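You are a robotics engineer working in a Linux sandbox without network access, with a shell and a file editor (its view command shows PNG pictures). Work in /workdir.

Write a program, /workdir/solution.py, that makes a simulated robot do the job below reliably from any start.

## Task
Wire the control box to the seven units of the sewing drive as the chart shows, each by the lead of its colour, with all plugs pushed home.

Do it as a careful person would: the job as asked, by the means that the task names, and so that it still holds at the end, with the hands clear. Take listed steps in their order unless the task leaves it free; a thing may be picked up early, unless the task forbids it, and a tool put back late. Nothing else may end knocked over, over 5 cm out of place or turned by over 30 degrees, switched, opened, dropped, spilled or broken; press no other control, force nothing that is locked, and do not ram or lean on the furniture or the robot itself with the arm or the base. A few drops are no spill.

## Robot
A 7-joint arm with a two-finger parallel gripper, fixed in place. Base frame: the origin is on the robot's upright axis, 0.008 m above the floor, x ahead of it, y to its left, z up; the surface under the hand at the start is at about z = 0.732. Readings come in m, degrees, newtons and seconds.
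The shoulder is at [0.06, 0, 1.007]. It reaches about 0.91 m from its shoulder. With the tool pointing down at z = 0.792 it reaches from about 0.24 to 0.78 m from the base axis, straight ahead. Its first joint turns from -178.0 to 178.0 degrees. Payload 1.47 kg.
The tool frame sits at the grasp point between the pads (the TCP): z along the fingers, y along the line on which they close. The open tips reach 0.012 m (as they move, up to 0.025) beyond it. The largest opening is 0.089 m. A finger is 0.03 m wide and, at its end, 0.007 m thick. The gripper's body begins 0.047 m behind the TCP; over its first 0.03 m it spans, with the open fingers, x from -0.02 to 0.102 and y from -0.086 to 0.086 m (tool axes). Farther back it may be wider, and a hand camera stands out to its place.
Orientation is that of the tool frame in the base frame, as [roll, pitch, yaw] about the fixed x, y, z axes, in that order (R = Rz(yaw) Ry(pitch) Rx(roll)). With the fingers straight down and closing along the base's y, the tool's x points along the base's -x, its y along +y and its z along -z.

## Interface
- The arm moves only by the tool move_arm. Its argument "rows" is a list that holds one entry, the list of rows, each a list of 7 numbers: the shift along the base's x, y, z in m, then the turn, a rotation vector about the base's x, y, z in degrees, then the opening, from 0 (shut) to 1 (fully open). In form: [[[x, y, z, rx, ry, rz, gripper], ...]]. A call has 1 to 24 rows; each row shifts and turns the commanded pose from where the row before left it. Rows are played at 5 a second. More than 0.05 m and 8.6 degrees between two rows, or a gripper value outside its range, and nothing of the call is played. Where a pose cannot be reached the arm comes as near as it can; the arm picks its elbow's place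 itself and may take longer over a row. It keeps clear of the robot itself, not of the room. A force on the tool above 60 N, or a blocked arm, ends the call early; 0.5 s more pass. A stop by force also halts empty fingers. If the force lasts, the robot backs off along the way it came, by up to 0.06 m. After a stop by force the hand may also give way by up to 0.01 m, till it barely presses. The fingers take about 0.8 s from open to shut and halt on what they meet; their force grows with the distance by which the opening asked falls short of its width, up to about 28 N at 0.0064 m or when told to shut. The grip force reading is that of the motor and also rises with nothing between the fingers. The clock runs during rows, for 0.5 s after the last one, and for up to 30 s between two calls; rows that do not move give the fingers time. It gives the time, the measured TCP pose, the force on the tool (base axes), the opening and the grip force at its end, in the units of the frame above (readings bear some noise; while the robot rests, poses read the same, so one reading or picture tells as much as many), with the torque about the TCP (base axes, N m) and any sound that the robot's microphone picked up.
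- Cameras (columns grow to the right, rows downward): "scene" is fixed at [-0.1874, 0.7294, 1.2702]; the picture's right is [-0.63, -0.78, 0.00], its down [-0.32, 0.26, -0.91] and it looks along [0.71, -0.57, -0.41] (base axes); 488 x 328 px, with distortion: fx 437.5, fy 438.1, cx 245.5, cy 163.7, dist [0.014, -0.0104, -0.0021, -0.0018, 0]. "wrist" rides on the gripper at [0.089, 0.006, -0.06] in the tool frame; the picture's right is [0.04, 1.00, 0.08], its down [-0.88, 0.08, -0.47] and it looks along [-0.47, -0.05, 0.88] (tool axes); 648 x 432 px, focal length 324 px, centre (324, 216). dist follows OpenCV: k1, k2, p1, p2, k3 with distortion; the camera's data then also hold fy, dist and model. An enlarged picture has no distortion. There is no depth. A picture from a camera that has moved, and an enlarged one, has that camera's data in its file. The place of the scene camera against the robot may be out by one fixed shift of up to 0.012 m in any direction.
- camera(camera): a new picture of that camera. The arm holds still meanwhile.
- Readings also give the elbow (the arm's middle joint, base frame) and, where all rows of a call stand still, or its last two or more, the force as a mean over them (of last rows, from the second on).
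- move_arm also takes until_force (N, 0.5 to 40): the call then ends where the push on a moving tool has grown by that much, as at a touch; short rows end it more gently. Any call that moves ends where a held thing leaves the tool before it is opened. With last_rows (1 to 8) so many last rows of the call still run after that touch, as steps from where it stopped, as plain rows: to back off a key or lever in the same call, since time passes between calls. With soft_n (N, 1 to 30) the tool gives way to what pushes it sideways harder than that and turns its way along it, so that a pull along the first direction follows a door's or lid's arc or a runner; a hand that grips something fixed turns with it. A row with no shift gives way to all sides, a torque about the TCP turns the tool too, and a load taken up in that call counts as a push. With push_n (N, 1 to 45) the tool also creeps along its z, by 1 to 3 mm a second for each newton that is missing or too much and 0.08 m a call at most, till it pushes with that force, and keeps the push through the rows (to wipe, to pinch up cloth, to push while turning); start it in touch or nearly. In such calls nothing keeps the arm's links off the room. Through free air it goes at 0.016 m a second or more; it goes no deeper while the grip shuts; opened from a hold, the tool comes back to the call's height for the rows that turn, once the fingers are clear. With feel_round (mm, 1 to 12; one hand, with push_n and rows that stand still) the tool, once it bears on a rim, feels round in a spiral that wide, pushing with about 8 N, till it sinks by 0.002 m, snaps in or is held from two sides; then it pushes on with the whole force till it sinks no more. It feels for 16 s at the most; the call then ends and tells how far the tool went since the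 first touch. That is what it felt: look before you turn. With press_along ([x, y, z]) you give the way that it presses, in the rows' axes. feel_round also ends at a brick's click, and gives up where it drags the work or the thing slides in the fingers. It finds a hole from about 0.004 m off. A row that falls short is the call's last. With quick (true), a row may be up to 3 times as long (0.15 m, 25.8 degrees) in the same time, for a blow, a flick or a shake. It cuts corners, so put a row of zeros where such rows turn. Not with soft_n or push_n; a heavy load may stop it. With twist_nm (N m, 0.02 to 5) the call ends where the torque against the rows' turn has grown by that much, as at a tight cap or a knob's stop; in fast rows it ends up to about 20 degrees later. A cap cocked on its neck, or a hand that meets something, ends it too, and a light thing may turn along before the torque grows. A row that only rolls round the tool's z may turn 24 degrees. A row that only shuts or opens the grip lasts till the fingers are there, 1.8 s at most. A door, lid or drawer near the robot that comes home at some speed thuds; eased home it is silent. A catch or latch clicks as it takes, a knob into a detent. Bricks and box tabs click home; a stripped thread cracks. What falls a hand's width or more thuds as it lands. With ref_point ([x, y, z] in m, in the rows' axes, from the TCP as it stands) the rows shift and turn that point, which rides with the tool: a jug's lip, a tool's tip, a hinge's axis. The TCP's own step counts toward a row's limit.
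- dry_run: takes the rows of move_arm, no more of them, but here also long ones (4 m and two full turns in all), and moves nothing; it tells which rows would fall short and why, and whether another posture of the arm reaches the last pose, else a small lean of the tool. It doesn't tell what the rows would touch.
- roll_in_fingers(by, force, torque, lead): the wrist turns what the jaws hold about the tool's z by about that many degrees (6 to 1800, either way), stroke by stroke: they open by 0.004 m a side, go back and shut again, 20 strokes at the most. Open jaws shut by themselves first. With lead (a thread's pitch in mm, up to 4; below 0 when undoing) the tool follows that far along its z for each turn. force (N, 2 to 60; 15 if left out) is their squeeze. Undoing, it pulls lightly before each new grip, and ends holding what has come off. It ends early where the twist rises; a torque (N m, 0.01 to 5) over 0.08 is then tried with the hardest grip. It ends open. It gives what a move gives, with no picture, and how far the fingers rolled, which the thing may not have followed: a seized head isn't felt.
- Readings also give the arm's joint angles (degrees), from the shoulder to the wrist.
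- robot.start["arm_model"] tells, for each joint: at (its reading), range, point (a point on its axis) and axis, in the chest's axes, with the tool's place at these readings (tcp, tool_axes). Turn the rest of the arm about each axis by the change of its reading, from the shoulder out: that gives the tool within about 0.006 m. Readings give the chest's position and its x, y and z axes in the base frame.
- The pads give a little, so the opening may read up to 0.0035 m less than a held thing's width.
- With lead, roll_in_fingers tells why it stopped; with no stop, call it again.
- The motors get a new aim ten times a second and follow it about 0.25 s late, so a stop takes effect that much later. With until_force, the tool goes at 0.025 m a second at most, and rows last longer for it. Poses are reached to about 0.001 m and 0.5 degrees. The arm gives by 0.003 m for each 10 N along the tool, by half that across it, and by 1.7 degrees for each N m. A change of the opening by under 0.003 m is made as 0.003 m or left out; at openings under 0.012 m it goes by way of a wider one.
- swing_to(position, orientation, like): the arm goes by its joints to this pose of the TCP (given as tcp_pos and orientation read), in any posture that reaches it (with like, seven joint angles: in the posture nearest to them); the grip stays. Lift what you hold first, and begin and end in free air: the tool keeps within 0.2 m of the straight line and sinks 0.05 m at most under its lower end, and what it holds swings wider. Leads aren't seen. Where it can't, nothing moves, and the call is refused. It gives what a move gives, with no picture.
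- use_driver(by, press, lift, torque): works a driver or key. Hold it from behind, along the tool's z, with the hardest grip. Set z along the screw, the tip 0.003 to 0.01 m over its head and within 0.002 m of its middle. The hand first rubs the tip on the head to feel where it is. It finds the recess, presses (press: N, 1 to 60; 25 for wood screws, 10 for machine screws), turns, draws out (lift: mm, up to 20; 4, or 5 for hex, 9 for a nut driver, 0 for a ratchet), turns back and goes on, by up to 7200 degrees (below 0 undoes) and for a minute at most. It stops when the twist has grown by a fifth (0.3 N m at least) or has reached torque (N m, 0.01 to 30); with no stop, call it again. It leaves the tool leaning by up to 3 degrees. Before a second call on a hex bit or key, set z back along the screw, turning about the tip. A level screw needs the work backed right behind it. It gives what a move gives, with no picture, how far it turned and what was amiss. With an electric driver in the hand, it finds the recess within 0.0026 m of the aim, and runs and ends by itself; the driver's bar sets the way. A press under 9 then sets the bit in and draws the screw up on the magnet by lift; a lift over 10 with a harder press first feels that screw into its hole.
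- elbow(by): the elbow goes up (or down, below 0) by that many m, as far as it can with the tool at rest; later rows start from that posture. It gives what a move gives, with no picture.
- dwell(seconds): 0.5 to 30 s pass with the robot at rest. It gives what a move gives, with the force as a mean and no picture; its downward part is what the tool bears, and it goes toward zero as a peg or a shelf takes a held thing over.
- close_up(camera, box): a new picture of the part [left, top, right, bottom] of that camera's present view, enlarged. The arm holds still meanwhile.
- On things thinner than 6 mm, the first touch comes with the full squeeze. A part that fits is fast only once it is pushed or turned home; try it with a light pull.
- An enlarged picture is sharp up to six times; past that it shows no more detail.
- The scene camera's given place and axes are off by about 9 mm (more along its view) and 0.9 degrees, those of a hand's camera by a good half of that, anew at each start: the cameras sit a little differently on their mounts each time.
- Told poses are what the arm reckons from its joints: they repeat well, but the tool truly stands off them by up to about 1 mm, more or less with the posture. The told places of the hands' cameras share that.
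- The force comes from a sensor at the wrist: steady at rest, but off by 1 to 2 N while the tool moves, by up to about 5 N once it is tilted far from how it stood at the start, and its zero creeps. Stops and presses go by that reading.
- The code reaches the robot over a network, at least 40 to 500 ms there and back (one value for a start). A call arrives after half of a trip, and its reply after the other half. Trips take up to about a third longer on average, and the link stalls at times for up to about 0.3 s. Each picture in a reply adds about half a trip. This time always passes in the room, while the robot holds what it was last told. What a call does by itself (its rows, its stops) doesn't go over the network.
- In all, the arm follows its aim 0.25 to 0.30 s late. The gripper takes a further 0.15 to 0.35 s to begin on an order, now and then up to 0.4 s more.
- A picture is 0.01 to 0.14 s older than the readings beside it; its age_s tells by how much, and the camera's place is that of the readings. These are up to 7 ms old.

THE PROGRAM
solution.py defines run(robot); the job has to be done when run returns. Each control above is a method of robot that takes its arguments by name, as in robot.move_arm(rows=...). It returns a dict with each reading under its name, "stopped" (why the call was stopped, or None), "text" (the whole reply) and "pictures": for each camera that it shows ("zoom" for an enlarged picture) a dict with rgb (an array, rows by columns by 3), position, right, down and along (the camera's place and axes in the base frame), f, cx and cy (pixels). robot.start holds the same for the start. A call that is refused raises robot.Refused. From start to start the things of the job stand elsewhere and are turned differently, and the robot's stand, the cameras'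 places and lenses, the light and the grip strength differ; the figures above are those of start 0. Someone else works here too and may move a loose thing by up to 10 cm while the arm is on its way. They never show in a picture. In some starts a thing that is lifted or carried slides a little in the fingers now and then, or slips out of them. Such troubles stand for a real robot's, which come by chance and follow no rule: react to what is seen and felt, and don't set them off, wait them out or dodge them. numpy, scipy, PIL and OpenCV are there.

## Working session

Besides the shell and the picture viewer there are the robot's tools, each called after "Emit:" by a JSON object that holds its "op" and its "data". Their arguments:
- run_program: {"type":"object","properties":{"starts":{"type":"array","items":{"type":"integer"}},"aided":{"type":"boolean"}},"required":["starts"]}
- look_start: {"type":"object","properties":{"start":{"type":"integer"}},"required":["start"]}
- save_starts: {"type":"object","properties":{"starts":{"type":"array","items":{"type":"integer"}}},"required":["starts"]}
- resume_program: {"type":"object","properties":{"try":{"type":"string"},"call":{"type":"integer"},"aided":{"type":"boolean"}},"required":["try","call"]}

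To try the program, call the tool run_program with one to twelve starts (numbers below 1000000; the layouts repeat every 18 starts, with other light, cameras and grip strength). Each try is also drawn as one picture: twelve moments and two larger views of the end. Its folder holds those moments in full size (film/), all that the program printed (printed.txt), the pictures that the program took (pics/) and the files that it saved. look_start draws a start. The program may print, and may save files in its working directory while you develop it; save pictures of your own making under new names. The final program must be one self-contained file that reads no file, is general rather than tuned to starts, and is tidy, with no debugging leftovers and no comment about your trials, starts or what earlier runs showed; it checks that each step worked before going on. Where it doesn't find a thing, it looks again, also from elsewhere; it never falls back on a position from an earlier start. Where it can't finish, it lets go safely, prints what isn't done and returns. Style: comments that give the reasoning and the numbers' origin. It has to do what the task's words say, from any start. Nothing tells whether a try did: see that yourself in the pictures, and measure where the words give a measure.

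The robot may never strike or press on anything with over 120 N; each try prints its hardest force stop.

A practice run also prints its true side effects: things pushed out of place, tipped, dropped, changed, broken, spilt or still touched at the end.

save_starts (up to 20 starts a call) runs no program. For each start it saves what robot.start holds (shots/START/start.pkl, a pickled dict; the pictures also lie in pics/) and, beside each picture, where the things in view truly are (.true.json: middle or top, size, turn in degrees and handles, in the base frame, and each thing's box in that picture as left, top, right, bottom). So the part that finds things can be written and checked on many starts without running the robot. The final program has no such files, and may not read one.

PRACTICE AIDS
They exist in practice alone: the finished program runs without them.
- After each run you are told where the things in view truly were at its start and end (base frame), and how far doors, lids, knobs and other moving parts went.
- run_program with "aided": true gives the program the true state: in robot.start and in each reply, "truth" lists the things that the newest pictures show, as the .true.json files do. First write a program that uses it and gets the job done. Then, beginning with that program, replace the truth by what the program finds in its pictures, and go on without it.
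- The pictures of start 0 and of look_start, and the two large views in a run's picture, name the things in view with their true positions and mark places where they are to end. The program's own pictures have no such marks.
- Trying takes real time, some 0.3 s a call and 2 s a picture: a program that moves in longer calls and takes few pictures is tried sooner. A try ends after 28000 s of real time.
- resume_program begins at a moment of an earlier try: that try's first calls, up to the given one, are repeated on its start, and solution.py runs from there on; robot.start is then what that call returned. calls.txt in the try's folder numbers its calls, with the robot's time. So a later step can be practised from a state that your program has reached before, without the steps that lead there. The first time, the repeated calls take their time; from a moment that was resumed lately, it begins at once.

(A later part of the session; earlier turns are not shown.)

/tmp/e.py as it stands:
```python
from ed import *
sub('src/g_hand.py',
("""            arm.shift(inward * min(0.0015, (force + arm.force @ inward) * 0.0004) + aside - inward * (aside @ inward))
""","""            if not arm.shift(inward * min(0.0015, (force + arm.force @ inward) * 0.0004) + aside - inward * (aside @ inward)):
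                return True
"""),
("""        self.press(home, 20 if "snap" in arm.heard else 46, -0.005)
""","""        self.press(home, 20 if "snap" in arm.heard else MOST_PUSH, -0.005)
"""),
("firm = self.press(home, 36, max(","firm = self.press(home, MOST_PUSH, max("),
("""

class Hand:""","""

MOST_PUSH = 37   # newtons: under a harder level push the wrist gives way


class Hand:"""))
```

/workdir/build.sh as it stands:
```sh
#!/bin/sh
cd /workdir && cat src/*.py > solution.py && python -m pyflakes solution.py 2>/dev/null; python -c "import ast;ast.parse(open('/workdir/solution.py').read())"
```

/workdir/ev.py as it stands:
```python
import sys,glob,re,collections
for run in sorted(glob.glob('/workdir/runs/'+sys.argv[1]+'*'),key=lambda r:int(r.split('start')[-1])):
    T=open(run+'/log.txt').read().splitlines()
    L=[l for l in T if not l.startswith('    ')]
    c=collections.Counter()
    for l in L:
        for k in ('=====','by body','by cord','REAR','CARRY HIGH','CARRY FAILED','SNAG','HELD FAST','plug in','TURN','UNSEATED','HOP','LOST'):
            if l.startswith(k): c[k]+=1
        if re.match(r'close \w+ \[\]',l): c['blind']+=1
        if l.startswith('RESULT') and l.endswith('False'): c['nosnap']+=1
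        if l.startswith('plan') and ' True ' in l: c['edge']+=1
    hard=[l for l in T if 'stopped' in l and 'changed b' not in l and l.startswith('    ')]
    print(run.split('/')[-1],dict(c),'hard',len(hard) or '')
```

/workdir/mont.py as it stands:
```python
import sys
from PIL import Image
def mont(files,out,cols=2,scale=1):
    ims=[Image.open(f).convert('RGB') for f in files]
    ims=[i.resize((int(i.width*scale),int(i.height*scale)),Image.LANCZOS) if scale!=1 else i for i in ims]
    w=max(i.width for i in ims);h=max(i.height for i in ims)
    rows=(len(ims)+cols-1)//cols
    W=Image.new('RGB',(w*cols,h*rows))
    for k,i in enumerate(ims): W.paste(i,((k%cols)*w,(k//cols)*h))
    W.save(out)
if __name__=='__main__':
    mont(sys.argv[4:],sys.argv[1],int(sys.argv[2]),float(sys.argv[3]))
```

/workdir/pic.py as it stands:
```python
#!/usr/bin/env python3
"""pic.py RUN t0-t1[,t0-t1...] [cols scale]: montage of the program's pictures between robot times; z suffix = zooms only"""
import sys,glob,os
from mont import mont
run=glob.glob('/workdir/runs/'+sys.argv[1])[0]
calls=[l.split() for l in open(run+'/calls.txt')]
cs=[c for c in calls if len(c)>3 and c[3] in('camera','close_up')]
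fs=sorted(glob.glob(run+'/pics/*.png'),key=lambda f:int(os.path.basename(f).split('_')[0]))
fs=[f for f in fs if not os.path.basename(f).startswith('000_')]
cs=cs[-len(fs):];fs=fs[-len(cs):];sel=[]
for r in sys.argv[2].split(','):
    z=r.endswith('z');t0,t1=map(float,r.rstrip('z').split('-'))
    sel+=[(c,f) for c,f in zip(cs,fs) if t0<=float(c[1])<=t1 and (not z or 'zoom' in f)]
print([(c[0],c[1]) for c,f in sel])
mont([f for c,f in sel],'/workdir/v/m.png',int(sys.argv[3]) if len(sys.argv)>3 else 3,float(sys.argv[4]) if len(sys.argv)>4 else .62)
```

Emit:
{"op": "run_program", "data": {"starts": [19,20,22,25,26,27,28,29,30,31,33,35]}}

```text
start 19: the program ran to its end; ended at 2089 s after 1104 calls; force stops 0; side effects: none; picture: runs/025_start19/film.png
truly, at the start (base frame, m): blue lead middle [0.411, 0.346, 0.742]; blue plug middle [0.485, 0.586, 0.744], turned -35.0 degrees; blue plug middle [0.428, 0.105, 0.744], turned -152.0 degrees; green lead middle [0.553, 0.264, 0.741]; green plug middle [0.583, 0.508, 0.744], turned 16.0 degrees; green plug middle [0.516, 0.018, 0.744], turned -172.0 degrees; yellow lead middle [0.355, 0.337, 0.742]; yellow plug middle [0.329, 0.58, 0.744], turned 41.0 degrees; yellow plug middle [0.308, 0.086, 0.745], turned 162.0 degrees; red lead middle [0.517, 0.175, 0.742]; red plug middle [0.579, 0.4, 0.744], turned -37.0 degrees; red plug middle [0.531, -0.064, 0.744], turned 152.0 degrees; white lead middle [0.33, 0.233, 0.741]; white plug middle [0.328, 0.488, 0.744], turned 0.0 degrees; white plug middle [0.329, -0.022, 0.744], turned -180.0 degrees; orange lead middle [0.428, 0.261, 0.743]
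truly, at the end (base frame, m): blue lead middle [0.507, 0.522, 0.762]; blue plug middle [0.632, 0.632, 0.781], turned -96.0 degrees; blue plug middle [0.601, 0.359, 0.781], turned -97.0 degrees; green lead middle [0.481, 0.368, 0.754]; green plug middle [0.611, 0.443, 0.781], turned -96.0 degrees; green plug middle [0.598, 0.326, 0.781], turned -96.0 degrees; yellow lead middle [0.517, 0.366, 0.769]; yellow plug middle [0.621, 0.527, 0.781], turned -97.0 degrees; yellow plug middle [0.594, 0.292, 0.781], turned -96.0 degrees; red lead middle [0.472, 0.164, 0.753]; red plug middle [0.588, 0.26, 0.78], turned -97.0 degrees; red plug middle [0.559, -0.003, 0.78], turned -98.0 degrees; white lead middle [0.464, 0.098, 0.76]; white plug middle [0.585, 0.226, 0.781], turned -97.0 degrees; white plug middle [0.55, -0.078, 0.781], turned -97.0 degrees; orange lead middle [0.454, 0.159, 0.755]

start 20: the program ran to its end; ended at 1478 s after 771 calls; force stops 0; side effects: none; picture: runs/025_start20/film.png
truly, at the start (base frame, m): blue lead middle [0.511, 0.142, 0.751]; blue plug middle [0.478, 0.386, 0.754], turned 30.0 degrees; blue plug middle [0.51, -0.108, 0.754], turned 167.0 degrees; green lead middle [0.604, -0.072, 0.753]; green plug middle [0.657, 0.169, 0.754], turned -35.0 degrees; green plug middle [0.545, -0.31, 0.754], turned 142.0 degrees; yellow lead middle [0.426, 0.058, 0.751]; yellow plug middle [0.455, 0.313, 0.754], turned -10.0 degrees; yellow plug middle [0.36, -0.188, 0.754], turned 154.0 degrees; red lead middle [0.501, -0.114, 0.751]; red plug middle [0.475, 0.121, 0.754], turned 28.0 degrees; red plug middle [0.464, -0.351, 0.754], turned -153.0 degrees; white lead middle [0.38, 0.003, 0.751]; white plug middle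 [0.431, 0.248, 0.754], turned -5.0 degrees; white plug middle [0.342, -0.243, 0.754], turned -171.0 degrees; orange lead middle [0.581, -0.002, 0.751]
truly, at the end (base frame, m): blue lead middle [0.603, 0.197, 0.778]; blue plug middle [0.686, 0.384, 0.791], turned -94.0 degrees; blue plug middle [0.662, 0.113, 0.791], turned -95.0 degrees; green lead middle [0.576, 0.064, 0.765]; green plug middle [0.669, 0.195, 0.791], turned -95.0 degrees; green plug middle [0.659, 0.079, 0.791], turned -95.0 degrees; yellow lead middle [0.543, 0.176, 0.768]; yellow plug middle [0.677, 0.279, 0.791], turned -95.0 degrees; yellow plug middle [0.656, 0.045, 0.791], turned -95.0 degrees; red lead middle [0.545, -0.075, 0.764]; red plug middle [0.651, 0.011, 0.791], turned -96.0 degrees; red plug middle [0.627, -0.253, 0.791], turned -96.0 degrees; white lead middle [0.529, -0.162, 0.768]; white plug middle [0.648, -0.024, 0.791], turned -95.0 degrees; white plug middle [0.62, -0.328, 0.791], turned -95.0 degrees; orange lead middle [0.574, -0.088, 0.775]

start 22: the program ran to its end; ended at 1440 s after 741 calls; force stops 0; side effects: none; picture: runs/025_start22/film.png
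truly, at the start (base frame, m): blue lead middle [0.316, 0.452, 0.743]; blue plug middle [0.126, 0.609, 0.746], turned 78.0 degrees; blue plug middle [0.444, 0.239, 0.746], turned -160.0 degrees; green lead middle [0.428, 0.407, 0.743]; green plug middle [0.265, 0.608, 0.746], turned 39.0 degrees; green plug middle [0.588, 0.203, 0.746], turned -142.0 degrees; yellow lead middle [0.207, 0.32, 0.745]; yellow plug middle [0.04, 0.487, 0.746], turned 80.0 degrees; yellow plug middle [0.347, 0.131, 0.746], turned -99.0 degrees; red lead middle [0.332, 0.395, 0.744]; red plug middle [0.122, 0.539, 0.746], turned 61.0 degrees; red plug middle [0.501, 0.211, 0.746], turned -151.0 degrees; white lead middle [0.276, 0.159, 0.741]; white plug middle [0.131, 0.342, 0.746], turned 65.0 degrees; white plug middle [0.428, -0.007, 0.746], turned -106.0 degrees; orange lead middle [0.371, 0.328, 0.745]
truly, at the end (base frame, m): blue lead middle [0.281, 0.502, 0.757]; blue plug middle [0.24, 0.698, 0.784], turned -51.0 degrees; blue plug middle [0.406, 0.486, 0.784], turned -52.0 degrees; green lead middle [0.366, 0.448, 0.759]; green plug middle [0.358, 0.549, 0.784], turned -52.0 degrees; green plug middle [0.428, 0.458, 0.785], turned -52.0 degrees; yellow lead middle [0.277, 0.449, 0.761]; yellow plug middle [0.305, 0.616, 0.784], turned -52.0 degrees; yellow plug middle [0.45, 0.431, 0.784], turned -52.0 degrees; red lead middle [0.461, 0.296, 0.768]; red plug middle [0.469, 0.402, 0.784], turned -55.0 degrees; red plug middle [0.633, 0.193, 0.784], turned -53.0 degrees; white lead middle [0.5, 0.186, 0.76]; white plug middle [0.492, 0.374, 0.784], turned -52.0 degrees; white plug middle [0.68, 0.134, 0.784], turned -52.0 degrees; orange lead middle [0.434, 0.317, 0.763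]

start 25: the program ran to its end; ended at 2515 s after 1726 calls; force stops 0; side effects: none; picture: runs/025_start25/film.png
truly, at the start (base frame, m): blue lead middle [0.497, 0.203, 0.742]; blue plug middle [0.491, 0.456, 0.745], turned -4.0 degrees; blue plug middle [0.491, -0.048, 0.744], turned -169.0 degrees; green lead middle [0.581, 0.18, 0.741]; green plug middle [0.538, 0.435, 0.744], turned 9.0 degrees; green plug middle [0.62, -0.075, 0.744], turned -171.0 degrees; yellow lead middle [0.393, 0.239, 0.741]; yellow plug middle [0.354, 0.483, 0.744], turned -14.0 degrees; yellow plug middle [0.406, -0.011, 0.744], turned 165.0 degrees; red lead middle [0.536, 0.078, 0.741]; red plug middle [0.566, 0.331, 0.744], turned 3.0 degrees; red plug middle [0.498, -0.176, 0.744], turned 172.0 degrees; white lead middle [0.301, 0.067, 0.733]; white plug middle [0.346, 0.278, 0.745], turned -71.0 degrees; white plug middle [0.378, -0.167, 0.744], turned -158.0 degrees; orange lead middle [0.516, 0.311, 0.742]
truly, at the end (base frame, m): blue lead middle [0.457, 0.095, 0.747]; blue plug middle [0.431, 0.332, 0.748], turned 127.0 degrees; blue plug middle [0.463, -0.158, 0.746], turned 153.0 degrees; green lead middle [0.576, 0.249, 0.763]; green plug middle [0.604, 0.366, 0.782], turned -86.0 degrees; green plug middle [0.611, 0.251, 0.782], turned -87.0 degrees; yellow lead middle [0.375, 0.244, 0.741]; yellow plug middle [0.353, 0.49, 0.744], turned -19.0 degrees; yellow plug middle [0.407, -0.011, 0.744], turned -176.0 degrees; red lead middle [0.504, 0.044, 0.756]; red plug middle [0.613, 0.182, 0.781], turned -86.0 degrees; red plug middle [0.629, -0.083, 0.781], turned -87.0 degrees; white lead middle [0.301, 0.067, 0.733]; white plug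 middle [0.346, 0.278, 0.745], turned -71.0 degrees; white plug middle [0.378, -0.167, 0.744], turned -158.0 degrees; orange lead middle [0.491, 0.052, 0.758]
Not done: the blue lead is not in port 1.
Not done: the blue lead is not in the unit for port 1.
Not done: the yellow lead is not in port 3.
Not done: the yellow lead is not in the unit for port 3.
Not done: the red lead is not in port 4.
Not done: the white lead is not in port 5.
Not done: the white lead is not in the unit for port 5.
Not done: the purple lead is not in port 7.
Not done: the purple lead is not in the unit for port 7.

start 26: the program ran to its end; ended at 1239 s after 747 calls; force stops 0; side effects: none; picture: runs/025_start26/film.png
truly, at the start (base frame, m): blue lead middle [0.252, 0.472, 0.747]; blue plug middle [0.102, 0.664, 0.748], turned 69.0 degrees; blue plug middle [0.361, 0.248, 0.748], turned -165.0 degrees; green lead middle [0.313, 0.516, 0.746]; green plug middle [0.146, 0.696, 0.748], turned 79.0 degrees; green plug middle [0.476, 0.333, 0.748], turned -113.0 degrees; yellow lead middle [0.149, 0.365, 0.746]; yellow plug middle [-0.041, 0.538, 0.748], turned 45.0 degrees; yellow plug middle [0.331, 0.184, 0.748], turned -132.0 degrees; red lead middle [0.435, 0.421, 0.745]; red plug middle [0.259, 0.606, 0.748], turned 43.0 degrees; red plug middle [0.607, 0.232, 0.748], turned -137.0 degrees; white lead middle [0.242, 0.276, 0.745]; white plug middle [0.052, 0.429, 0.748], turned 29.0 degrees; white plug middle [0.424, 0.115, 0.748], turned -154.0 degrees; orange lead middle [0.297, 0.454, 0.745]
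truly, at the end (base frame, m): blue lead middle [0.144, 0.582, 0.762]; blue plug middle [0.103, 0.764, 0.784], turned -40.0 degrees; blue plug middle [0.311, 0.586, 0.785], turned -41.0 degrees; green lead middle [0.255, 0.491, 0.768]; green plug middle [0.248, 0.641, 0.784], turned -41.0 degrees; green plug middle [0.337, 0.564, 0.785], turned -39.0 degrees; yellow lead middle [0.19, 0.526, 0.764]; yellow plug middle [0.183, 0.696, 0.784], turned -41.0 degrees; yellow plug middle [0.362, 0.542, 0.785], turned -41.0 degrees; red lead middle [0.408, 0.424, 0.775]; red plug middle [0.386, 0.519, 0.784], turned -41.0 degrees; red plug middle [0.587, 0.346, 0.784], turned -42.0 degrees; white lead middle [0.458, 0.312, 0.764]; white plug middle [0.412, 0.497, 0.785], turned -40.0 degrees; white plug middle [0.645, 0.297, 0.784], turned -41.0 degrees; orange lead middle [0.386, 0.37, 0.758]

start 27: the program ran to its end; ended at 1300 s after 833 calls; force stops 0; side effects: none; picture: runs/025_start27/film.png
truly, at the start (base frame, m): blue lead middle [0.429, 0.11, 0.746]; blue plug middle [0.411, 0.352, 0.75], turned 8.0 degrees; blue plug middle [0.424, -0.131, 0.749], turned -151.0 degrees; green lead middle [0.482, -0.01, 0.748]; green plug middle [0.562, 0.205, 0.749], turned -63.0 degrees; green plug middle [0.455, -0.262, 0.749], turned 168.0 degrees; yellow lead middle [0.372, 0.174, 0.746]; yellow plug middle [0.387, 0.432, 0.749], turned -4.0 degrees; yellow plug middle [0.382, -0.083, 0.749], turned -170.0 degrees; red lead middle [0.509, 0.085, 0.746]; red plug middle [0.51, 0.336, 0.749], turned -10.0 degrees; red plug middle [0.57, -0.151, 0.749], turned -180.0 degrees; white lead middle [0.338, 0.097, 0.746]; white plug middle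 [0.327, 0.353, 0.749], turned 2.0 degrees; white plug middle [0.348, -0.159, 0.749], turned -175.0 degrees; orange lead middle [0.478, 0.146, 0.746]
truly, at the end (base frame, m): blue lead middle [0.487, 0.291, 0.762]; blue plug middle [0.606, 0.428, 0.787], turned -93.0 degrees; blue plug middle [0.591, 0.159, 0.787], turned -93.0 degrees; green lead middle [0.469, 0.22, 0.766]; green plug middle [0.596, 0.239, 0.787], turned 87.0 degrees; green plug middle [0.589, 0.124, 0.787], turned 86.0 degrees; yellow lead middle [0.469, 0.212, 0.766]; yellow plug middle [0.601, 0.323, 0.787], turned -93.0 degrees; yellow plug middle [0.587, 0.089, 0.787], turned -93.0 degrees; red lead middle [0.462, -0.056, 0.762]; red plug middle [0.583, 0.054, 0.787], turned 87.0 degrees; red plug middle [0.568, -0.211, 0.787], turned 86.0 degrees; white lead middle [0.461, -0.128, 0.767]; white plug middle [0.581, 0.019, 0.787], turned -93.0 degrees; white plug middle [0.564, -0.285, 0.787], turned -94.0 degrees; orange lead middle [0.466, -0.039, 0.764]

start 28: the program ran to its end; ended at 1140 s after 726 calls; force stops 0; side effects: none; picture: runs/025_start28/film.png
truly, at the start (base frame, m): blue lead middle [0.324, 0.507, 0.747]; blue plug middle [0.124, 0.644, 0.747], turned 36.0 degrees; blue plug middle [0.497, 0.368, 0.747], turned -173.0 degrees; green lead middle [0.536, 0.362, 0.745]; green plug middle [0.384, 0.572, 0.747], turned 32.0 degrees; green plug middle [0.696, 0.16, 0.747], turned -141.0 degrees; yellow lead middle [0.273, 0.354, 0.744]; yellow plug middle [0.076, 0.521, 0.747], turned 46.0 degrees; yellow plug middle [0.455, 0.173, 0.747], turned -152.0 degrees; red lead middle [0.448, 0.362, 0.745]; red plug middle [0.303, 0.574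, 0.747], turned 37.0 degrees; red plug middle [0.595, 0.153, 0.747], turned -144.0 degrees; white lead middle [0.346, 0.236, 0.744]; white plug middle [0.144, 0.384, 0.747], turned 46.0 degrees; white plug middle [0.508, 0.053, 0.747], turned -152.0 degrees; orange lead middle [0.475, 0.418, 0.745]
truly, at the end (base frame, m): blue lead middle [0.312, 0.54, 0.765]; blue plug middle [0.248, 0.724, 0.786], turned -47.0 degrees; blue plug middle [0.427, 0.525, 0.786], turned -47.0 degrees; green lead middle [0.407, 0.431, 0.766]; green plug middle [0.375, 0.584, 0.786], turned -48.0 degrees; green plug middle [0.451, 0.499, 0.785], turned -49.0 degrees; yellow lead middle [0.314, 0.468, 0.763]; yellow plug middle [0.318, 0.647, 0.786], turned -48.0 degrees; yellow plug middle [0.475, 0.473, 0.786], turned -48.0 degrees; red lead middle [0.496, 0.33, 0.761]; red plug middle [0.497, 0.445, 0.786], turned -48.0 degrees; red plug middle [0.674, 0.248, 0.786], turned -48.0 degrees; white lead middle [0.553, 0.225, 0.762]; white plug middle [0.521, 0.419, 0.786], turned -48.0 degrees; white plug middle [0.725, 0.192, 0.786], turned -48.0 degrees; orange lead middle [0.476, 0.35, 0.767]

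start 29: the program ran to its end; ended at 1345 s after 783 calls; force stops 0; side effects: none; picture: runs/025_start29/film.png
truly, at the start (base frame, m): blue lead middle [0.207, 0.506, 0.754]; blue plug middle [0.031, 0.655, 0.755], turned 16.0 degrees; blue plug middle [0.438, 0.425, 0.755], turned -123.0 degrees; green lead middle [0.313, 0.439, 0.754]; green plug middle [0.111, 0.593, 0.755], turned 45.0 degrees; green plug middle [0.48, 0.265, 0.755], turned -179.0 degrees; yellow lead middle [0.121, 0.358, 0.753]; yellow plug middle [-0.08, 0.47, 0.755], turned 97.0 degrees; yellow plug middle [0.288, 0.175, 0.755], turned -115.0 degrees; red lead middle [0.305, 0.434, 0.754]; red plug middle [0.165, 0.642, 0.755], turned 59.0 degrees; red plug middle [0.447, 0.225, 0.755], turned -157.0 degrees; white lead middle [0.245, 0.256, 0.752]; white plug middle [0.036, 0.402, 0.755], turned 55.0 degrees; white plug middle [0.452, 0.107, 0.755], turned -125.0 degrees; orange lead middle [0.229, 0.481, 0.753]
truly, at the end (base frame, m): blue lead middle [0.096, 0.591, 0.769]; blue plug middle [0.025, 0.772, 0.791], turned -39.0 degrees; blue plug middle [0.234, 0.594, 0.791], turned -40.0 degrees; green lead middle [0.16, 0.508, 0.771]; green plug middle [0.17, 0.65, 0.791], turned -41.0 degrees; green plug middle [0.26, 0.573, 0.791], turned -39.0 degrees; yellow lead middle [0.179, 0.527, 0.782]; yellow plug middle [0.106, 0.705, 0.791], turned -40.0 degrees; yellow plug middle [0.286, 0.551, 0.792], turned 140.0 degrees; red lead middle [0.335, 0.388, 0.773]; red plug middle [0.309, 0.528, 0.791], turned -40.0 degrees; red plug middle [0.511, 0.356, 0.791], turned -41.0 degrees; white lead middle [0.37, 0.345, 0.777]; white plug middle [0.335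, 0.507, 0.791], turned -41.0 degrees; white plug middle [0.569, 0.308, 0.791], turned -41.0 degrees; orange lead middle [0.296, 0.441, 0.776]

start 30: the program ran to its end; ended at 1515 s after 925 calls; force stops 0; side effects: none; picture: runs/025_start30/film.png
truly, at the start (base frame, m): blue lead middle [0.198, 0.525, 0.74]; blue plug middle [0.022, 0.712, 0.743], turned 43.0 degrees; blue plug middle [0.371, 0.335, 0.743], turned -137.0 degrees; green lead middle [0.349, 0.556, 0.74]; green plug middle [0.19, 0.733, 0.743], turned 28.0 degrees; green plug middle [0.481, 0.357, 0.743], turned 165.0 degrees; yellow lead middle [0.186, 0.429, 0.74]; yellow plug middle [-0.012, 0.579, 0.743], turned 59.0 degrees; yellow plug middle [0.358, 0.255, 0.743], turned -97.0 degrees; red lead middle [0.282, 0.466, 0.74]; red plug middle [0.089, 0.588, 0.743], turned 94.0 degrees; red plug middle [0.454, 0.288, 0.743], turned -123.0 degrees; white lead middle [0.24, 0.301, 0.74]; white plug middle [0.077, 0.492, 0.743], turned 27.0 degrees; white plug middle [0.397, 0.105, 0.743], turned -159.0 degrees; orange lead middle [0.293, 0.497, 0.74]
truly, at the end (base frame, m): blue lead middle [0.19, 0.623, 0.756]; blue plug middle [0.19, 0.802, 0.779], turned -48.0 degrees; blue plug middle [0.369, 0.594, 0.779], turned -50.0 degrees; green lead middle [0.316, 0.573, 0.756]; green plug middle [0.314, 0.659, 0.779], turned -50.0 degrees; green plug middle [0.391, 0.569, 0.779], turned -50.0 degrees; yellow lead middle [0.24, 0.554, 0.756]; yellow plug middle [0.259, 0.723, 0.779], turned -49.0 degrees; yellow plug middle [0.413, 0.543, 0.779], turned -49.0 degrees; red lead middle [0.422, 0.352, 0.756]; red plug middle [0.433, 0.517, 0.779], turned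 -50.0 degrees; red plug middle [0.605, 0.316, 0.779], turned -50.0 degrees; white lead middle [0.472, 0.302, 0.76]; white plug middle [0.455, 0.491, 0.779], turned -49.0 degrees; white plug middle [0.654, 0.259, 0.779], turned -50.0 degrees; orange lead middle [0.451, 0.31, 0.754]

start 31: the program ran to its end; ended at 1405 s after 850 calls; force stops 0; side effects: none; picture: runs/025_start31/film.png
truly, at the start (base frame, m): blue lead middle [0.21, 0.511, 0.749]; blue plug middle [0.094, 0.719, 0.752], turned -6.0 degrees; blue plug middle [0.399, 0.351, 0.752], turned -105.0 degrees; green lead middle [0.39, 0.49, 0.749]; green plug middle [0.255, 0.696, 0.752], turned 46.0 degrees; green plug middle [0.564, 0.356, 0.752], turned -80.0 degrees; yellow lead middle [0.211, 0.417, 0.75]; yellow plug middle [0.03, 0.584, 0.752], turned 35.0 degrees; yellow plug middle [0.33, 0.202, 0.752], turned -156.0 degrees; red lead middle [0.403, 0.399, 0.749]; red plug middle [0.262, 0.612, 0.752], turned 34.0 degrees; red plug middle [0.551, 0.197, 0.752], turned -125.0 degrees; white lead middle [0.307, 0.28, 0.749]; white plug middle [0.115, 0.44, 0.752], turned 71.0 degrees; orange lead middle [0.282, 0.547, 0.75]; orange plug middle [0.118, 0.744, 0.752], turned 39.0 degrees
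truly, at the end (base frame, m): blue lead middle [0.2, 0.603, 0.765]; blue plug middle [0.153, 0.791, 0.789], turned -44.0 degrees; blue plug middle [0.346, 0.599, 0.789], turned -45.0 degrees; green lead middle [0.304, 0.551, 0.773]; green plug middle [0.288, 0.657, 0.789], turned -44.0 degrees; green plug middle [0.37, 0.575, 0.789], turned -45.0 degrees; yellow lead middle [0.224, 0.545, 0.767]; yellow plug middle [0.228, 0.717, 0.789], turned -45.0 degrees; yellow plug middle [0.394, 0.551, 0.789], turned -45.0 degrees; red lead middle [0.422, 0.428, 0.779]; red plug middle [0.417, 0.525, 0.789], turned -47.0 degrees; red plug middle [0.604, 0.338, 0.789], turned -46.0 degrees; white lead middle [0.468, 0.319, 0.767]; white plug middle [0.442, 0.501, 0.789], turned -45.0 degrees; white plug middle [0.658, 0.285, 0.789], turned -45.0 degrees; orange lead middle [0.419, 0.482, 0.78]

start 33: the program ran to its end; ended at 1250 s after 751 calls; force stops 0; side effects: none; picture: runs/025_start33/film.png
truly, at the start (base frame, m): blue lead middle [0.38, 0.238, 0.749]; blue plug middle [0.365, 0.495, 0.752], turned 3.0 degrees; blue plug middle [0.39, -0.018, 0.752], turned -178.0 degrees; green lead middle [0.449, 0.135, 0.749]; green plug middle [0.399, 0.387, 0.752], turned 11.0 degrees; green plug middle [0.497, -0.118, 0.752], turned -168.0 degrees; yellow lead middle [0.322, 0.155, 0.75]; yellow plug middle [0.319, 0.409, 0.752], turned -8.0 degrees; yellow plug middle [0.321, -0.099, 0.752], turned 171.0 degrees; red lead middle [0.432, 0.079, 0.75]; red plug middle [0.463, 0.333, 0.752], turned -5.0 degrees; red plug middle [0.399, -0.174, 0.752], turned 172.0 degrees; white lead middle [0.333, 0.067, 0.751]; white plug middle [0.35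, 0.32, 0.752], turned 5.0 degrees; white plug middle [0.279, -0.181, 0.752], turned 162.0 degrees; orange lead middle [0.529, 0.214, 0.749]
truly, at the end (base frame, m): blue lead middle [0.424, 0.348, 0.764]; blue plug middle [0.537, 0.491, 0.789], turned -88.0 degrees; blue plug middle [0.546, 0.217, 0.789], turned -88.0 degrees; green lead middle [0.429, 0.211, 0.76]; green plug middle [0.543, 0.301, 0.789], turned -88.0 degrees; green plug middle [0.547, 0.183, 0.789], turned -88.0 degrees; yellow lead middle [0.451, 0.223, 0.772]; yellow plug middle [0.541, 0.386, 0.789], turned -86.0 degrees; yellow plug middle [0.548, 0.15, 0.789], turned -87.0 degrees; red lead middle [0.434, -0.019, 0.764]; red plug middle [0.547, 0.116, 0.788], turned -93.0 degrees; red plug middle [0.556, -0.149, 0.788], turned -87.0 degrees; white lead middle [0.457, -0.045, 0.775]; white plug middle [0.549, 0.082, 0.789], turned -88.0 degrees; white plug middle [0.559, -0.224, 0.789], turned -89.0 degrees; orange lead middle [0.434, 0.03, 0.763]

start 35: the program ran to its end; ended at 1136 s after 772 calls; force stops 0; side effects: none; picture: runs/025_start35/film.png
truly, at the start (base frame, m): blue lead middle [0.393, -0.187, 0.735]; blue plug middle [0.57, 0.0, 0.738], turned -45.0 degrees; blue plug middle [0.203, -0.358, 0.738], turned 126.0 degrees; green lead middle [0.435, -0.289, 0.736]; green plug middle [0.629, -0.145, 0.738], turned -71.0 degrees; green plug middle [0.314, -0.503, 0.738], turned 126.0 degrees; yellow lead middle [0.337, -0.152, 0.735]; yellow plug middle [0.151, -0.327, 0.738], turned 131.0 degrees; red lead middle [0.301, -0.329, 0.735]; red plug middle [0.467, -0.134, 0.738], turned -41.0 degrees; red plug middle [0.133, -0.523,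 0.738], turned 139.0 degrees; white lead middle [0.258, -0.198, 0.736]; white plug middle [0.392, 0.015, 0.738], turned -33.0 degrees; white plug middle [0.098, -0.393, 0.738], turned 124.0 degrees; orange lead middle [0.512, -0.165, 0.735]; orange plug middle [0.689, 0.02, 0.738], turned -39.0 degrees
truly, at the end (base frame, m): blue lead middle [0.557, -0.044, 0.751]; blue plug middle [0.735, -0.013, 0.775], turned -129.0 degrees; blue plug middle [0.564, -0.224, 0.775], turned -129.0 degrees; green lead middle [0.465, -0.165, 0.749]; green plug middle [0.616, -0.161, 0.775], turned -129.0 degrees; green plug middle [0.543, -0.251, 0.775], turned -129.0 degrees; yellow lead middle [0.49, -0.168, 0.758]; yellow plug middle [0.669, -0.095, 0.775], turned -128.0 degrees; yellow plug middle [0.521, -0.278, 0.775], turned -128.0 degrees; red lead middle [0.326, -0.332, 0.748]; red plug middle [0.498, -0.304, 0.775], turned -129.0 degrees; red plug middle [0.331, -0.51, 0.775], turned -129.0 degrees; white lead middle [0.319, -0.369, 0.755]; white plug middle [0.476, -0.331, 0.775], turned 51.0 degrees; white plug middle [0.284, -0.568, 0.775], turned 50.0 degrees; orange lead middle [0.356, -0.304, 0.749]
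```

```bash
cd /workdir && sed -i "s#'src/g_hand.py'#'g_hand.py'#" /tmp/e.py && python3 -c "import sys;sys.path.insert(0,'.');exec(open('/tmp/e.py').read())" && ./build.sh && python3 -c "import solution" && cp -r src src_v4; python3 ev.py 025; python3 snapf.py 025
```

```text
025_start19 {'=====': 15, 'plug in': 17, 'by body': 3, 'REAR': 1, 'by cord': 1} hard 1
025_start20 {'=====': 14, 'by cord': 3, 'blind': 3, 'plug in': 14, 'by body': 2, 'HELD FAST': 1} hard 
025_start22 {'=====': 14, 'plug in': 14, 'by body': 2, 'HELD FAST': 1, 'blind': 1, 'CARRY HIGH': 1} hard 
025_start25 {'=====': 29, 'plug in': 26, 'by body': 9, 'by cord': 8, 'REAR': 3, 'UNSEATED': 21, 'blind': 4, 'edge': 11} hard 2
025_start26 {'=====': 14, 'by body': 5, 'plug in': 14, 'by cord': 1} hard 1
025_start27 {'=====': 14, 'by cord': 5, 'blind': 5, 'plug in': 14, 'by body': 4} hard 2
025_start28 {'=====': 14, 'by cord': 1, 'blind': 2, 'plug in': 14, 'by body': 2} hard 
025_start29 {'=====': 14, 'plug in': 14, 'by body': 1, 'by cord': 3, 'HELD FAST': 1, 'blind': 2} hard 
025_start30 {'=====': 14, 'plug in': 14, 'by body': 3, 'by cord': 2, 'blind': 3, 'edge': 4, 'HELD FAST': 2} hard 
025_start31 {'=====': 14, 'by cord': 5, 'blind': 3, 'plug in': 14, 'by body': 4, 'SNAG': 1} hard 
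025_start33 {'=====': 14, 'plug in': 14, 'by cord': 3, 'by body': 3, 'blind': 1} hard 
025_start35 {'=====': 14, 'by cord': 1, 'plug in': 14, 'by body': 2} hard 
025_start19 b14 b22 g18 g18 o16 o20 p15 p17 r18 r18 w16 w20 y18 y18
025_start20 b5 b8 g6 g8 o5 p5 p6 r6 r8 w5 w7 y9 y9
025_start22 b12 b12 g8 g9 o10 o19 p11 p12 r12 r9 w11 w12 y11 y7
025_start25 g18 g20 o16 o16 r16 r18 r19 r20 r20 r20 r20 r20 r21 r21 r21 r21 r22 r22 r22 r23 r23 r25 r25 r25 r25 r27
025_start26 b4 b5 g4 g5 o5 o8 p5 p5 r4 r4 w5 y4 y5
025_start27 b10 b11 g11 g12 o12 o15 p11 p12 r12 r13 w12 w12 y12 y13
025_start28 b8 b8 g5 g6 o6 p5 p8 r5 r6 w6 w9 y6 y6
025_start29 b13 b9 g11 g7 o14 o15 p10 p15 r15 r8 w10 w13 y11 y15
025_start30 b10 b18 g15 g16 o16 o16 p22 p9 r14 r15 w11 w21 y14 y19
025_start31 b12 b13 g13 g13 o14 o20 p13 p14 r12 r15 w14 w16 y11 y14
025_start33 b5 b5 g4 g5 o5 p5 p6 r5 r6 w6 w6 y5 y5
025_start35 b6 b9 g7 g9 o8 p10 p7 r10 r8 w6 w7 y6 y7
```

```bash
cd /workdir && grep -v '^    \|^stock\|^seated\|^truth\|^profile' runs/025_start25/log.txt | cut -c1-170 | head -110
```

```text
box rows 4
box rows 3
box rows 3
circle [0.0051]
circle [0.0057]
circle [0.0061]
box rows 3
adjust [0, 21, 21, 0, 0, 7, 7, 7, 21, 0, 0] [0.4547, -2.9912, 6.2278, 3.5797, 3.5249, -9.6246] 0.4525
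adjust [21, 21, 21, 6, 0, 7, 7, 7, 21, 10, 5] [0.3871, -2.8899, 5.62, 4.0326, 3.4958, -4.7352] 0.6425
adjust [23, 23, 24, 9, 3, 7, 7, 7, 25, 14, 9] [0.381, -2.9771, 5.5834, 3.6584, 3.4941, -4.6797] 0.6238
chart ['blue', 'green', 'yellow', 'red', 'white', 'orange', 'purple'] [0, 2, 1, 4, 5, 3, 6] [0.92, 0.94, 0.96, 0.95, 0.95, 0.96, 0.97]
bench felt 0.0013
adjust [23, 23, 24, 9, 3, 7, 7, 7, 25, 14, 9] [0.4589, -2.1993, 4.8534, 4.1989, 3.2826, -4.57] 0.6565
===== 63.5 the unit for port 2 green
close green [([0.2541, 0.0726, 0.006], 95, 0.91, 0)]
plan 7 False (7, 0, 0) 0
take 7 0 False height 0.0006 width 0.0116 wanted 0.0115
plug in the unit for port 2 green [0.0205, -0.0, 0.0241] 7 0.0
held green [0.68, -0.42, 0.0] -0.5 0.7112
RESULT the unit for port 2 green True
===== 134.2 port 2 green
close green [([-0.2399, 0.0268, 0.006], -85, 0.92, 0)]
plan 7 False None 0
by body 72 0 0.0 [-0.2465, 0.0965, 0.006] -20.0 0.0249
take 0 -24 False height 0.0002 width 0.0112 wanted 0.0115
close green [([-0.2474, 0.0975, 0.006], -108, 0.92, 0)]
plan 7 False (7, 0, 0) 0
take 7 0 False height 0.0006 width 0.0112 wanted 0.0115
plug in port 2 green [0.0203, 0.0, 0.024] 7 0.0
held green [0.96, -0.17, 0.0] -0.5 0.6232
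RESULT port 2 green True
===== 252.7 the unit for port 6 orange
close orange [([-0.1159, 0.0569, 0.006], -84, 0.94, 0)]
plan 7 False (7, 4, 0) 0
take 7 4 False height 0.0007 width 0.0112 wanted 0.0115
plug in the unit for port 6 orange [0.02, 0.0, 0.0253] 7 0.0
held orange [-0.28, -0.08, 0.0] -0.5 0.6992
RESULT the unit for port 6 orange True
===== 320.1 port 6 orange
close orange [([0.268, 0.1334, 0.006], 98, 0.95, 0)]
plan 7 False (7, 0, 1258) 0
by body 367.0 317 0.02 [0.2226, 0.1671, 0.006] 0.0 0.0206
take 0 0 True height 0.0121 width 0 wanted 0.0115
close orange [([0.2676, 0.133, 0.006], 98, 0.95, 0)]
plan 7 False (7, 0, 1249) 0
by cord [0.1325, 0.1179, 0.0022] [-0.15, 0.0995, 0.0] [0.0999, 0.1484, 0.006] -35.9869 0.0143 0.0066
take 0 0 False height 0.0005 width 0.0036 wanted 0.0075
close orange [([0.1103, 0.1627, 0.006], 63, 0.94, 0)]
plan 7 False (7, 0, 1245) 0
by cord [0.0599, 0.1895, 0.0022] [-0.15, 0.0995, 0.0] [-0.0425, 0.2575, 0.006] -8.9949 0.0242 0.0782
spread 0.0063
spread 0.0076
take 0 0 False height 0.0076 width 0 wanted 0.0075
close orange [([0.1105, 0.171, 0.006], 48, 0.96, 0)]
plan 7 False (7, 0, 1197) 0
by body 322.0 272 0.02 [0.196, 0.162, 0.006] 40.0 0.0221
take 0 0 True height 0.0122 width 0 wanted 0.0115
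close orange [([0.1113, 0.1711, 0.006], 49, 0.96, 0)]
plan 7 False (7, 0, 1180) 0
by body 435.0 400 0.014 [0.2252, 0.1657, 0.006] 20.0 0.0224
take 0 0 True height 0.0121 width 0 wanted 0.0115
close orange [([0.111, 0.1713, 0.006], 49, 0.95, 0)]
plan 7 False (7, 0, 1123) 1
by cord [0.0673, 0.2078, 0.0022] [-0.1167, 0.0774, 0.0] [-0.0019, 0.2535, 0.006] 2.9945 0.026 0.1046
spread 0.0046
spread 0.0048
take 0 0 False height 0.0054 width 0 wanted 0.0075
close orange [([0.1097, 0.1708, 0.006], 45, 0.96, 0)]
===== 459.8 port 4 red
close red [([0.1503, 0.053, 0.006], 81, 0.92, 0)]
plan 7 False (7, -8, 0) 0
take 7 -8 False height 0.0003 width 0.0116 wanted 0.0115
plug in port 4 red [0.0208, -0.0, 0.026] 7 0.0
held red [0.68, -0.21, -0.5] 0.0 0.7242
REAR PUSH
regrip 0.0088 [0.53, 0.28, 0.26]
RESULT port 4 red True
UNSEATED port 4
===== 564.5 port 4 red
RESEAT 0.0116 [0.04, 0.17, 0.41]
plug in port 4 red [0.0208, 0.0, 0.0226] 7 0.0
held red [2.8, -0.54, -2.0] 0.5 0.7278
RESULT port 4 red True
UNSEATED port 4
===== 627.4 port 4 red
RESEAT 0.0116 [-0.52, 0.92, 0.19]
plug in port 4 red [0.0208, 0.0, 0.0226] 7 0.0
held red [5.2, -0.25, -2.0] 0.5 0.7377
REAR PUSH
regrip 0.0088 [0.25, 0.04, 0.09]
RESULT port 4 red True
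UNSEATED port 4
===== 717.7 port 4 red
RESEAT 0.0116 [-0.34, -0.05, 0.08]
plug in port 4 red [0.0208, 0.0, 0.0226] 7 0.0
held red [3.32, -0.21, -2.5] 2.0 0.7343
RESULT port 4 red True
UNSEATED port 4
===== 778.2 port 4 red
RESEAT 0.0116 [-0.14, -0.21, 0.36]
plug in port 4 red [0.0208, 0.0, 0.0226] 7 0.0
held red [3.16, -0.21, -1.5] 0.0 0.7353
RESULT port 4 red True
UNSEATED port 4
===== 840.9 port 4 red
RESEAT 0.0112 [-0.51, 1.06, 0.49]
plug in port 4 red [0.0208, 0.0, 0.0226] 7 0.0
held red [3.8, -0.17, -1.0] -0.5 0.7276
RESULT port 4 red True
UNSEATED port 4
```

```bash
cd /workdir && grep '^seated\|^profile\|^=====' runs/025_start25/log.txt | cut -c1-330 | sed -n 1,62p; ls runs/025_start25/ | head -20
```

```text
seatedno port 1 blue [(0.0, -12.1), (0.0, -12.1)]
seatedno the unit for port 1 blue [(0.0, -12.1)]
seatedno port 2 green [(0.0, -12.1), (0.0, -12.1)]
seatedno the unit for port 2 green [(0.0, -12.1)]
seatedno port 3 yellow [(0.0, -12.1), (0.0, -12.1)]
seatedno the unit for port 3 yellow [(0.0, -12.1)]
seatedno port 4 red [(0.0, -12.1), (0.0, -12.1)]
seatedno the unit for port 4 red [(0.0, -12.1), (0.0, -12.1)]
seatedno port 5 white [(0.06, -2.5), (0.13, -3.9), (0.04, -6.5)]
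seatedno the unit for port 5 white [(0.08, -3.5), (0.02, -6.0)]
seatedno port 6 orange [(0.0, -12.1), (0.0, -12.1), (0.0, -12.1)]
seatedno the unit for port 6 orange [(0.0, -12.1), (0.0, -12.1)]
seatedno port 7 purple [(0.0, -12.1), (0.0, -12.1), (0.0, -12.1)]
seatedno the unit for port 7 purple [(0.0, -12.1)]
===== 63.5 the unit for port 2 green
profile 14.7:0(-0,0) 13.3:0(-0,-0) 11.9:1(-0,-0) 11.5:2(-1,0) 11.0:4(-1,1) 10.7:5(-1,1) 10.6:5(-0,-0) [0.2, 10.6, -0.1]
profile -0.7:7(-1,1) -1.2:9(-2,2) [0.3, -1.2, 0.1]
profile 6.7:6(0,1) 6.5:9(-0,2) 6.2:10(-1,2) 5.4:13(-1,2) 5.2:14(-1,2) 4.9:16(-1,1) 4.4:19(-2,2) 4.2:20(-2,1) 1.0:15(-0,-1)S 0.4:18(-1,-0)S 0.4:21(-2,1)S 0.3:24(-2,3)S [0.3, 0.3, 0.5]
seatedno port 1 blue [(0.0, -12.1), (0.0, -12.1)]
seatedno the unit for port 1 blue [(0.0, -12.1)]
seatedno port 2 green [(0.0, -12.1), (0.0, -12.1)]
seated the unit for port 2 green [(0.9, 0.4)]
seatedno port 3 yellow [(0.0, -12.1), (0.0, -12.1)]
seatedno the unit for port 3 yellow [(0.0, -12.1)]
seatedno port 4 red [(0.0, -12.1), (0.0, -12.1)]
seatedno the unit for port 4 red [(0.0, -12.1), (0.0, -12.1)]
seatedno port 5 white [(0.09, -3.4), (0.1, -4.0), (0.1, -2.9)]
seatedno the unit for port 5 white [(0.01, -6.6), (0.12, -4.0)]
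seatedno port 6 orange [(0.0, -12.1), (0.0, -12.1), (0.0, -12.1)]
seatedno the unit for port 6 orange [(0.0, -12.1), (0.0, -12.1)]
seatedno port 7 purple [(0.0, -12.1), (0.0, -12.1), (0.0, -12.1)]
seatedno the unit for port 7 purple [(0.0, -12.1)]
===== 134.2 port 2 green
profile 14.8:0(-0,0) 13.2:0(-0,0) 11.9:1(0,-0) 11.1:2(0,-0) 10.2:5(-0,1) [0.4, 10.2, -0.3]
profile -0.2:6(-0,0) -0.9:7(0,1) [0.3, -0.9, 0.2]
profile 6.6:5(0,0) 6.4:7(-0,1) 5.9:10(-1,2) 5.3:12(-1,2) 5.1:13(-0,2) 4.8:15(-1,2) 4.2:17(-1,2) 4.1:18(-1,1) 0.7:14(0,-2)S 0.0:16(-1,1)S -0.1:21(-2,2)S [0.3, -0.1, 0.4]
seatedno port 1 blue [(0.0, -12.1), (0.0, -12.1)]
seatedno the unit for port 1 blue [(0.0, -12.1)]
seated port 2 green [(0.76, 1.5), (0.8, 1.0)]
seated the unit for port 2 green [(0.89, 0.5)]
seatedno port 3 yellow [(0.0, -12.1), (0.0, -12.1)]
seatedno the unit for port 3 yellow [(0.0, -12.1)]
seatedno port 4 red [(0.0, -12.1), (0.0, -12.1)]
seatedno the unit for port 4 red [(0.0, -12.1), (0.0, -12.1)]
seatedno port 5 white [(0.05, -4.5), (0.07, -6.1), (-0.27, 2.9)]
seatedno the unit for port 5 white [(0.01, -5.6), (0.19, -4.5)]
seatedno port 6 orange [(0.0, -12.1), (0.0, -12.1), (0.0, -12.1)]
seatedno the unit for port 6 orange [(0.0, -12.1), (0.0, -12.1)]
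seatedno port 7 purple [(0.0, -12.1), (0.0, -12.1), (0.0, -12.1)]
seatedno the unit for port 7 purple [(0.0, -12.1)]
===== 252.7 the unit for port 6 orange
profile 10.1:0(-0,0) 9.2:1(-1,-0) 8.6:3(-0,0) 7.6:4(0,1) 7.4:6(-0,1) 7.3:6(-0,1) 7.3:4(0,-1) 7.2:6(-0,1) 7.2:5(-0,-0) 7.1:7(-0,1) [0.3, 7.1, -0.4]
profile -0.6:8(-0,0) -1.0:10(0,1) [0.0, -1.0, 0.6]
profile 5.4:12(0,2) 4.9:15(-0,3) 4.4:16(-0,2) 1.7:12(-0,-1)S 0.5:13(-0,-1)S 0.3:19(-1,3)S [0.4, 0.3, 0.2]
seatedno port 1 blue [(0.0, -12.1), (0.0, -12.1)]
seatedno the unit for port 1 blue [(0.0, -12.1)]
seated port 2 green [(0.79, 1.0), (0.77, 1.0)]
seated the unit for port 2 green [(0.89, -0.0)]
seatedno port 3 yellow [(0.0, -12.1), (0.0, -12.1)]
seatedno the unit for port 3 yellow [(0.0, -12.1)]
seatedno port 4 red [(0.0, -12.1), (0.0, -12.1)]
seatedno the unit for port 4 red [(0.0, -12.1), (0.0, -12.1)]
calls.txt
film
film.png
hand000087.pkl
hand000208.pkl
hand000274.pkl
hand000485.pkl
hand000578.pkl
hand000641.pkl
hand000731.pkl
hand000791.pkl
hand000854.pkl
hand000914.pkl
hand000977.pkl
hand001045.pkl
hand001109.pkl
hand001309.pkl
hand001567.pkl
hand001624.pkl
hand001686.pkl
```

```bash
cd /workdir && awk '/^===== 459.8/{f=1} f' runs/025_start25/log.txt | grep '^seated port 4\|^profile\|^=====\|^RES\|^REAR' | cut -c1-420 | sed -n 1,40p; grep '^=====\|^RESULT' runs/025_start25/log.txt | sed -n 18,70p | paste -sd' ' | cut -c1-2200
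```

```text
===== 459.8 port 4 red
profile 10.6:-1(0,-0) 9.3:0(0,0) 8.5:3(-0,-0) 7.7:5(-0,1) 7.7:3(-0,-0) 7.6:6(-1,1) 7.6:6(-1,1) 7.5:6(-0,-0) [0.4, 7.5, -0.9]
profile -0.1:9(-1,1) -0.2:13(-1,3) -1.7:10(-0,1) [-0.1, -1.7, 0.9]
profile 5.4:11(-0,2) 4.9:14(-1,2) 4.7:16(-0,1) 4.1:18(-0,2) 3.6:20(-0,2) 2.5:19(0,0) 2.2:21(-0,0) 0.8:22(-0,0) 0.1:24(-0,1) -0.7:24(-1,-0) -0.9:28(-1,2) -1.2:30(-1,1) -1.9:31(-1,1) -3.0:31(-1,-0) [0.3, -3.0, -2.2]
REAR PUSH
profile 3.5:-0(0,0) 2.2:-0(0,0) 0.8:-0(-0,0) 0.7:3(-1,1) 0.5:6(-1,1) 0.6:4(0,0) [0.1, 0.6, 0.4]
profile 0.6:7(0,1) 0.6:10(-0,3) 0.5:12(-0,3) 0.4:14(-1,3) 0.3:16(-1,2) -1.5:16(0,1)S -1.6:19(-1,2)S -1.7:20(-1,2)S -1.8:23(0,3)S [0.2, -1.8, 1.1]
RESULT port 4 red True
seated port 4 red [(0.81, -4.5), (0.79, -4.0)]
seated port 4 red [(0.81, -4.5), (0.79, -4.0), (0.77, -3.5)]
===== 564.5 port 4 red
RESEAT 0.0116 [0.04, 0.17, 0.41]
profile 11.8:3(-0,-0) 11.5:3(-0,-1) 8.3:1(0,-1) 8.2:3(0,-1) 7.8:6(-1,2) 7.6:5(-1,0) 7.5:6(-0,1) [0.5, 7.5, -0.3]
profile -1.0:7(-1,2) [-0.2, -1.0, 0.2]
profile 6.2:9(-0,2) 5.5:11(-0,2) 5.1:13(-1,2) 4.4:16(-1,3) 4.4:16(-1,2) 3.9:18(-0,2) 3.2:19(-0,2) 2.8:21(-0,1) 1.8:23(-0,2) -0.3:19(0,-2)S -0.4:22(-1,0)S -1.5:25(-1,2)S [0.4, -1.5, -0.1]
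RESULT port 4 red True
seated port 4 red [(0.72, -6.5), (0.81, -5.5)]
seated port 4 red [(0.72, -6.5), (0.81, -5.5), (0.78, -5.5)]
===== 627.4 port 4 red
RESEAT 0.0116 [-0.52, 0.92, 0.19]
profile 10.4:0(0,0) 8.9:-0(0,0) 8.0:2(0,-0) 7.3:5(-1,1) 7.2:4(0,-1) 7.2:8(-1,2) [0.6, 7.2, -0.4]
profile -0.1:11(-1,2) -0.5:11(0,1) -0.6:14(-0,3) -2.6:11(0,0) [0.0, -2.6, 1.6]
profile 4.5:14(-0,2) 3.9:16(-0,2) 3.4:19(-1,3) 2.9:21(-1,3) 1.9:21(-0,2) 1.6:22(-0,2) 1.5:23(0,2) 0.9:25(-0,1) -0.1:26(-0,-0)S -2.1:24(-0,-1)S -2.9:28(-1,2)S -3.3:29(-2,2)S [0.5, -3.3, 1.3]
REAR PUSH
profile 6.8:0(0,0)S 5.2:0(0,0)S 3.9:0(-0,0)S 2.6:0(-0,0)S 1.2:0(0,0)S -0.3:0(0,0)S -1.1:3(-1,2)S [1.0, -1.1, 0.5]
profile -1.1:4(0,1)S -1.2:9(-1,3)S -1.2:10(-0,2)S -1.3:13(-1,3)S -1.4:14(-1,2)S -1.5:17(-1,3)S -1.9:19(-1,3)S [0.8, -1.9, 1.0]
RESULT port 4 red True
seated port 4 red [(0.81, -4.5), (0.72, -6.0)]
seated port 4 red [(0.81, -4.5), (0.72, -6.0), (0.81, -5.0)]
===== 717.7 port 4 red
RESEAT 0.0116 [-0.34, -0.05, 0.08]
profile 10.3:-1(-1,0) 9.3:1(-0,0) 8.7:3(-0,0) 8.5:3(0,-0) 7.9:5(-1,0) 7.6:6(-1,1) 7.6:5(-1,0) [-0.0, 7.6, -0.9]
profile -0.1:10(-1,3) -0.4:10(0,2) -1.6:10(0,1) [0.2, -1.6, 0.8]
profile 5.6:12(0,1) 5.3:15(-0,2) 4.8:17(-1,2) 4.3:20(-1,4) 4.2:19(-0,1) 3.1:21(0,1) 0.1:16(1,-2)S 0.1:22(-1,2)S 0.1:23(-1,2)S [0.4, 0.1, 0.3]
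RESULT port 4 red True
seated port 4 red [(0.82, -4.0), (0.72, -5.0)]
seated port 4 red [(0.82, -4.0), (0.72, -5.0), (0.83, -4.5)]
===== 778.2 port 4 red
RESEAT 0.0116 [-0.14, -0.21, 0.36]
profile 10.2:-0(0,-0) 9.5:1(0,-0) 8.5:4(0,1) 8.2:4(1,-0) 7.8:5(-0,0) 7.7:6(-0,1) 7.7:6(-0,1) [0.4, 7.7, -0.3]
===== 840.9 port 4 red RESULT port 4 red True ===== 901.8 port 4 red RESULT port 4 red True ===== 964.8 port 4 red RESULT port 4 red True ===== 1021.9 the unit for port 4 red RESULT the unit for port 4 red True ===== 1094.1 port 4 red RESULT port 4 red True ===== 1154.8 port 6 orange RESULT port 6 orange True ===== 1347.6 the unit for port 1 blue ===== 1554.3 port 4 red RESULT port 4 red True ===== 1611.2 port 4 red RESULT port 4 red True ===== 1673.7 port 4 red RESULT port 4 red True ===== 1733.4 port 4 red RESULT port 4 red True ===== 1791.8 port 4 red RESULT port 4 red True ===== 1849.0 port 4 red RESULT port 4 red True ===== 1908.4 port 4 red RESULT port 4 red True ===== 1967.9 port 4 red RESULT port 4 red True ===== 2026.6 port 4 red RESULT port 4 red True ===== 2086.4 port 4 red RESULT port 4 red True ===== 2147.8 port 4 red RESULT port 4 red True ===== 2230.9 port 1 blue ===== 2448.6 port 4 red RESULT port 4 red True
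```

```bash
cd /workdir && python3 pic.py 025_start25 480-566 3 0.8
```

```text
[('303', '484.9'), ('365', '555.1'), ('367', '557.8'), ('369', '561.2'), ('371', '564.5')]
```

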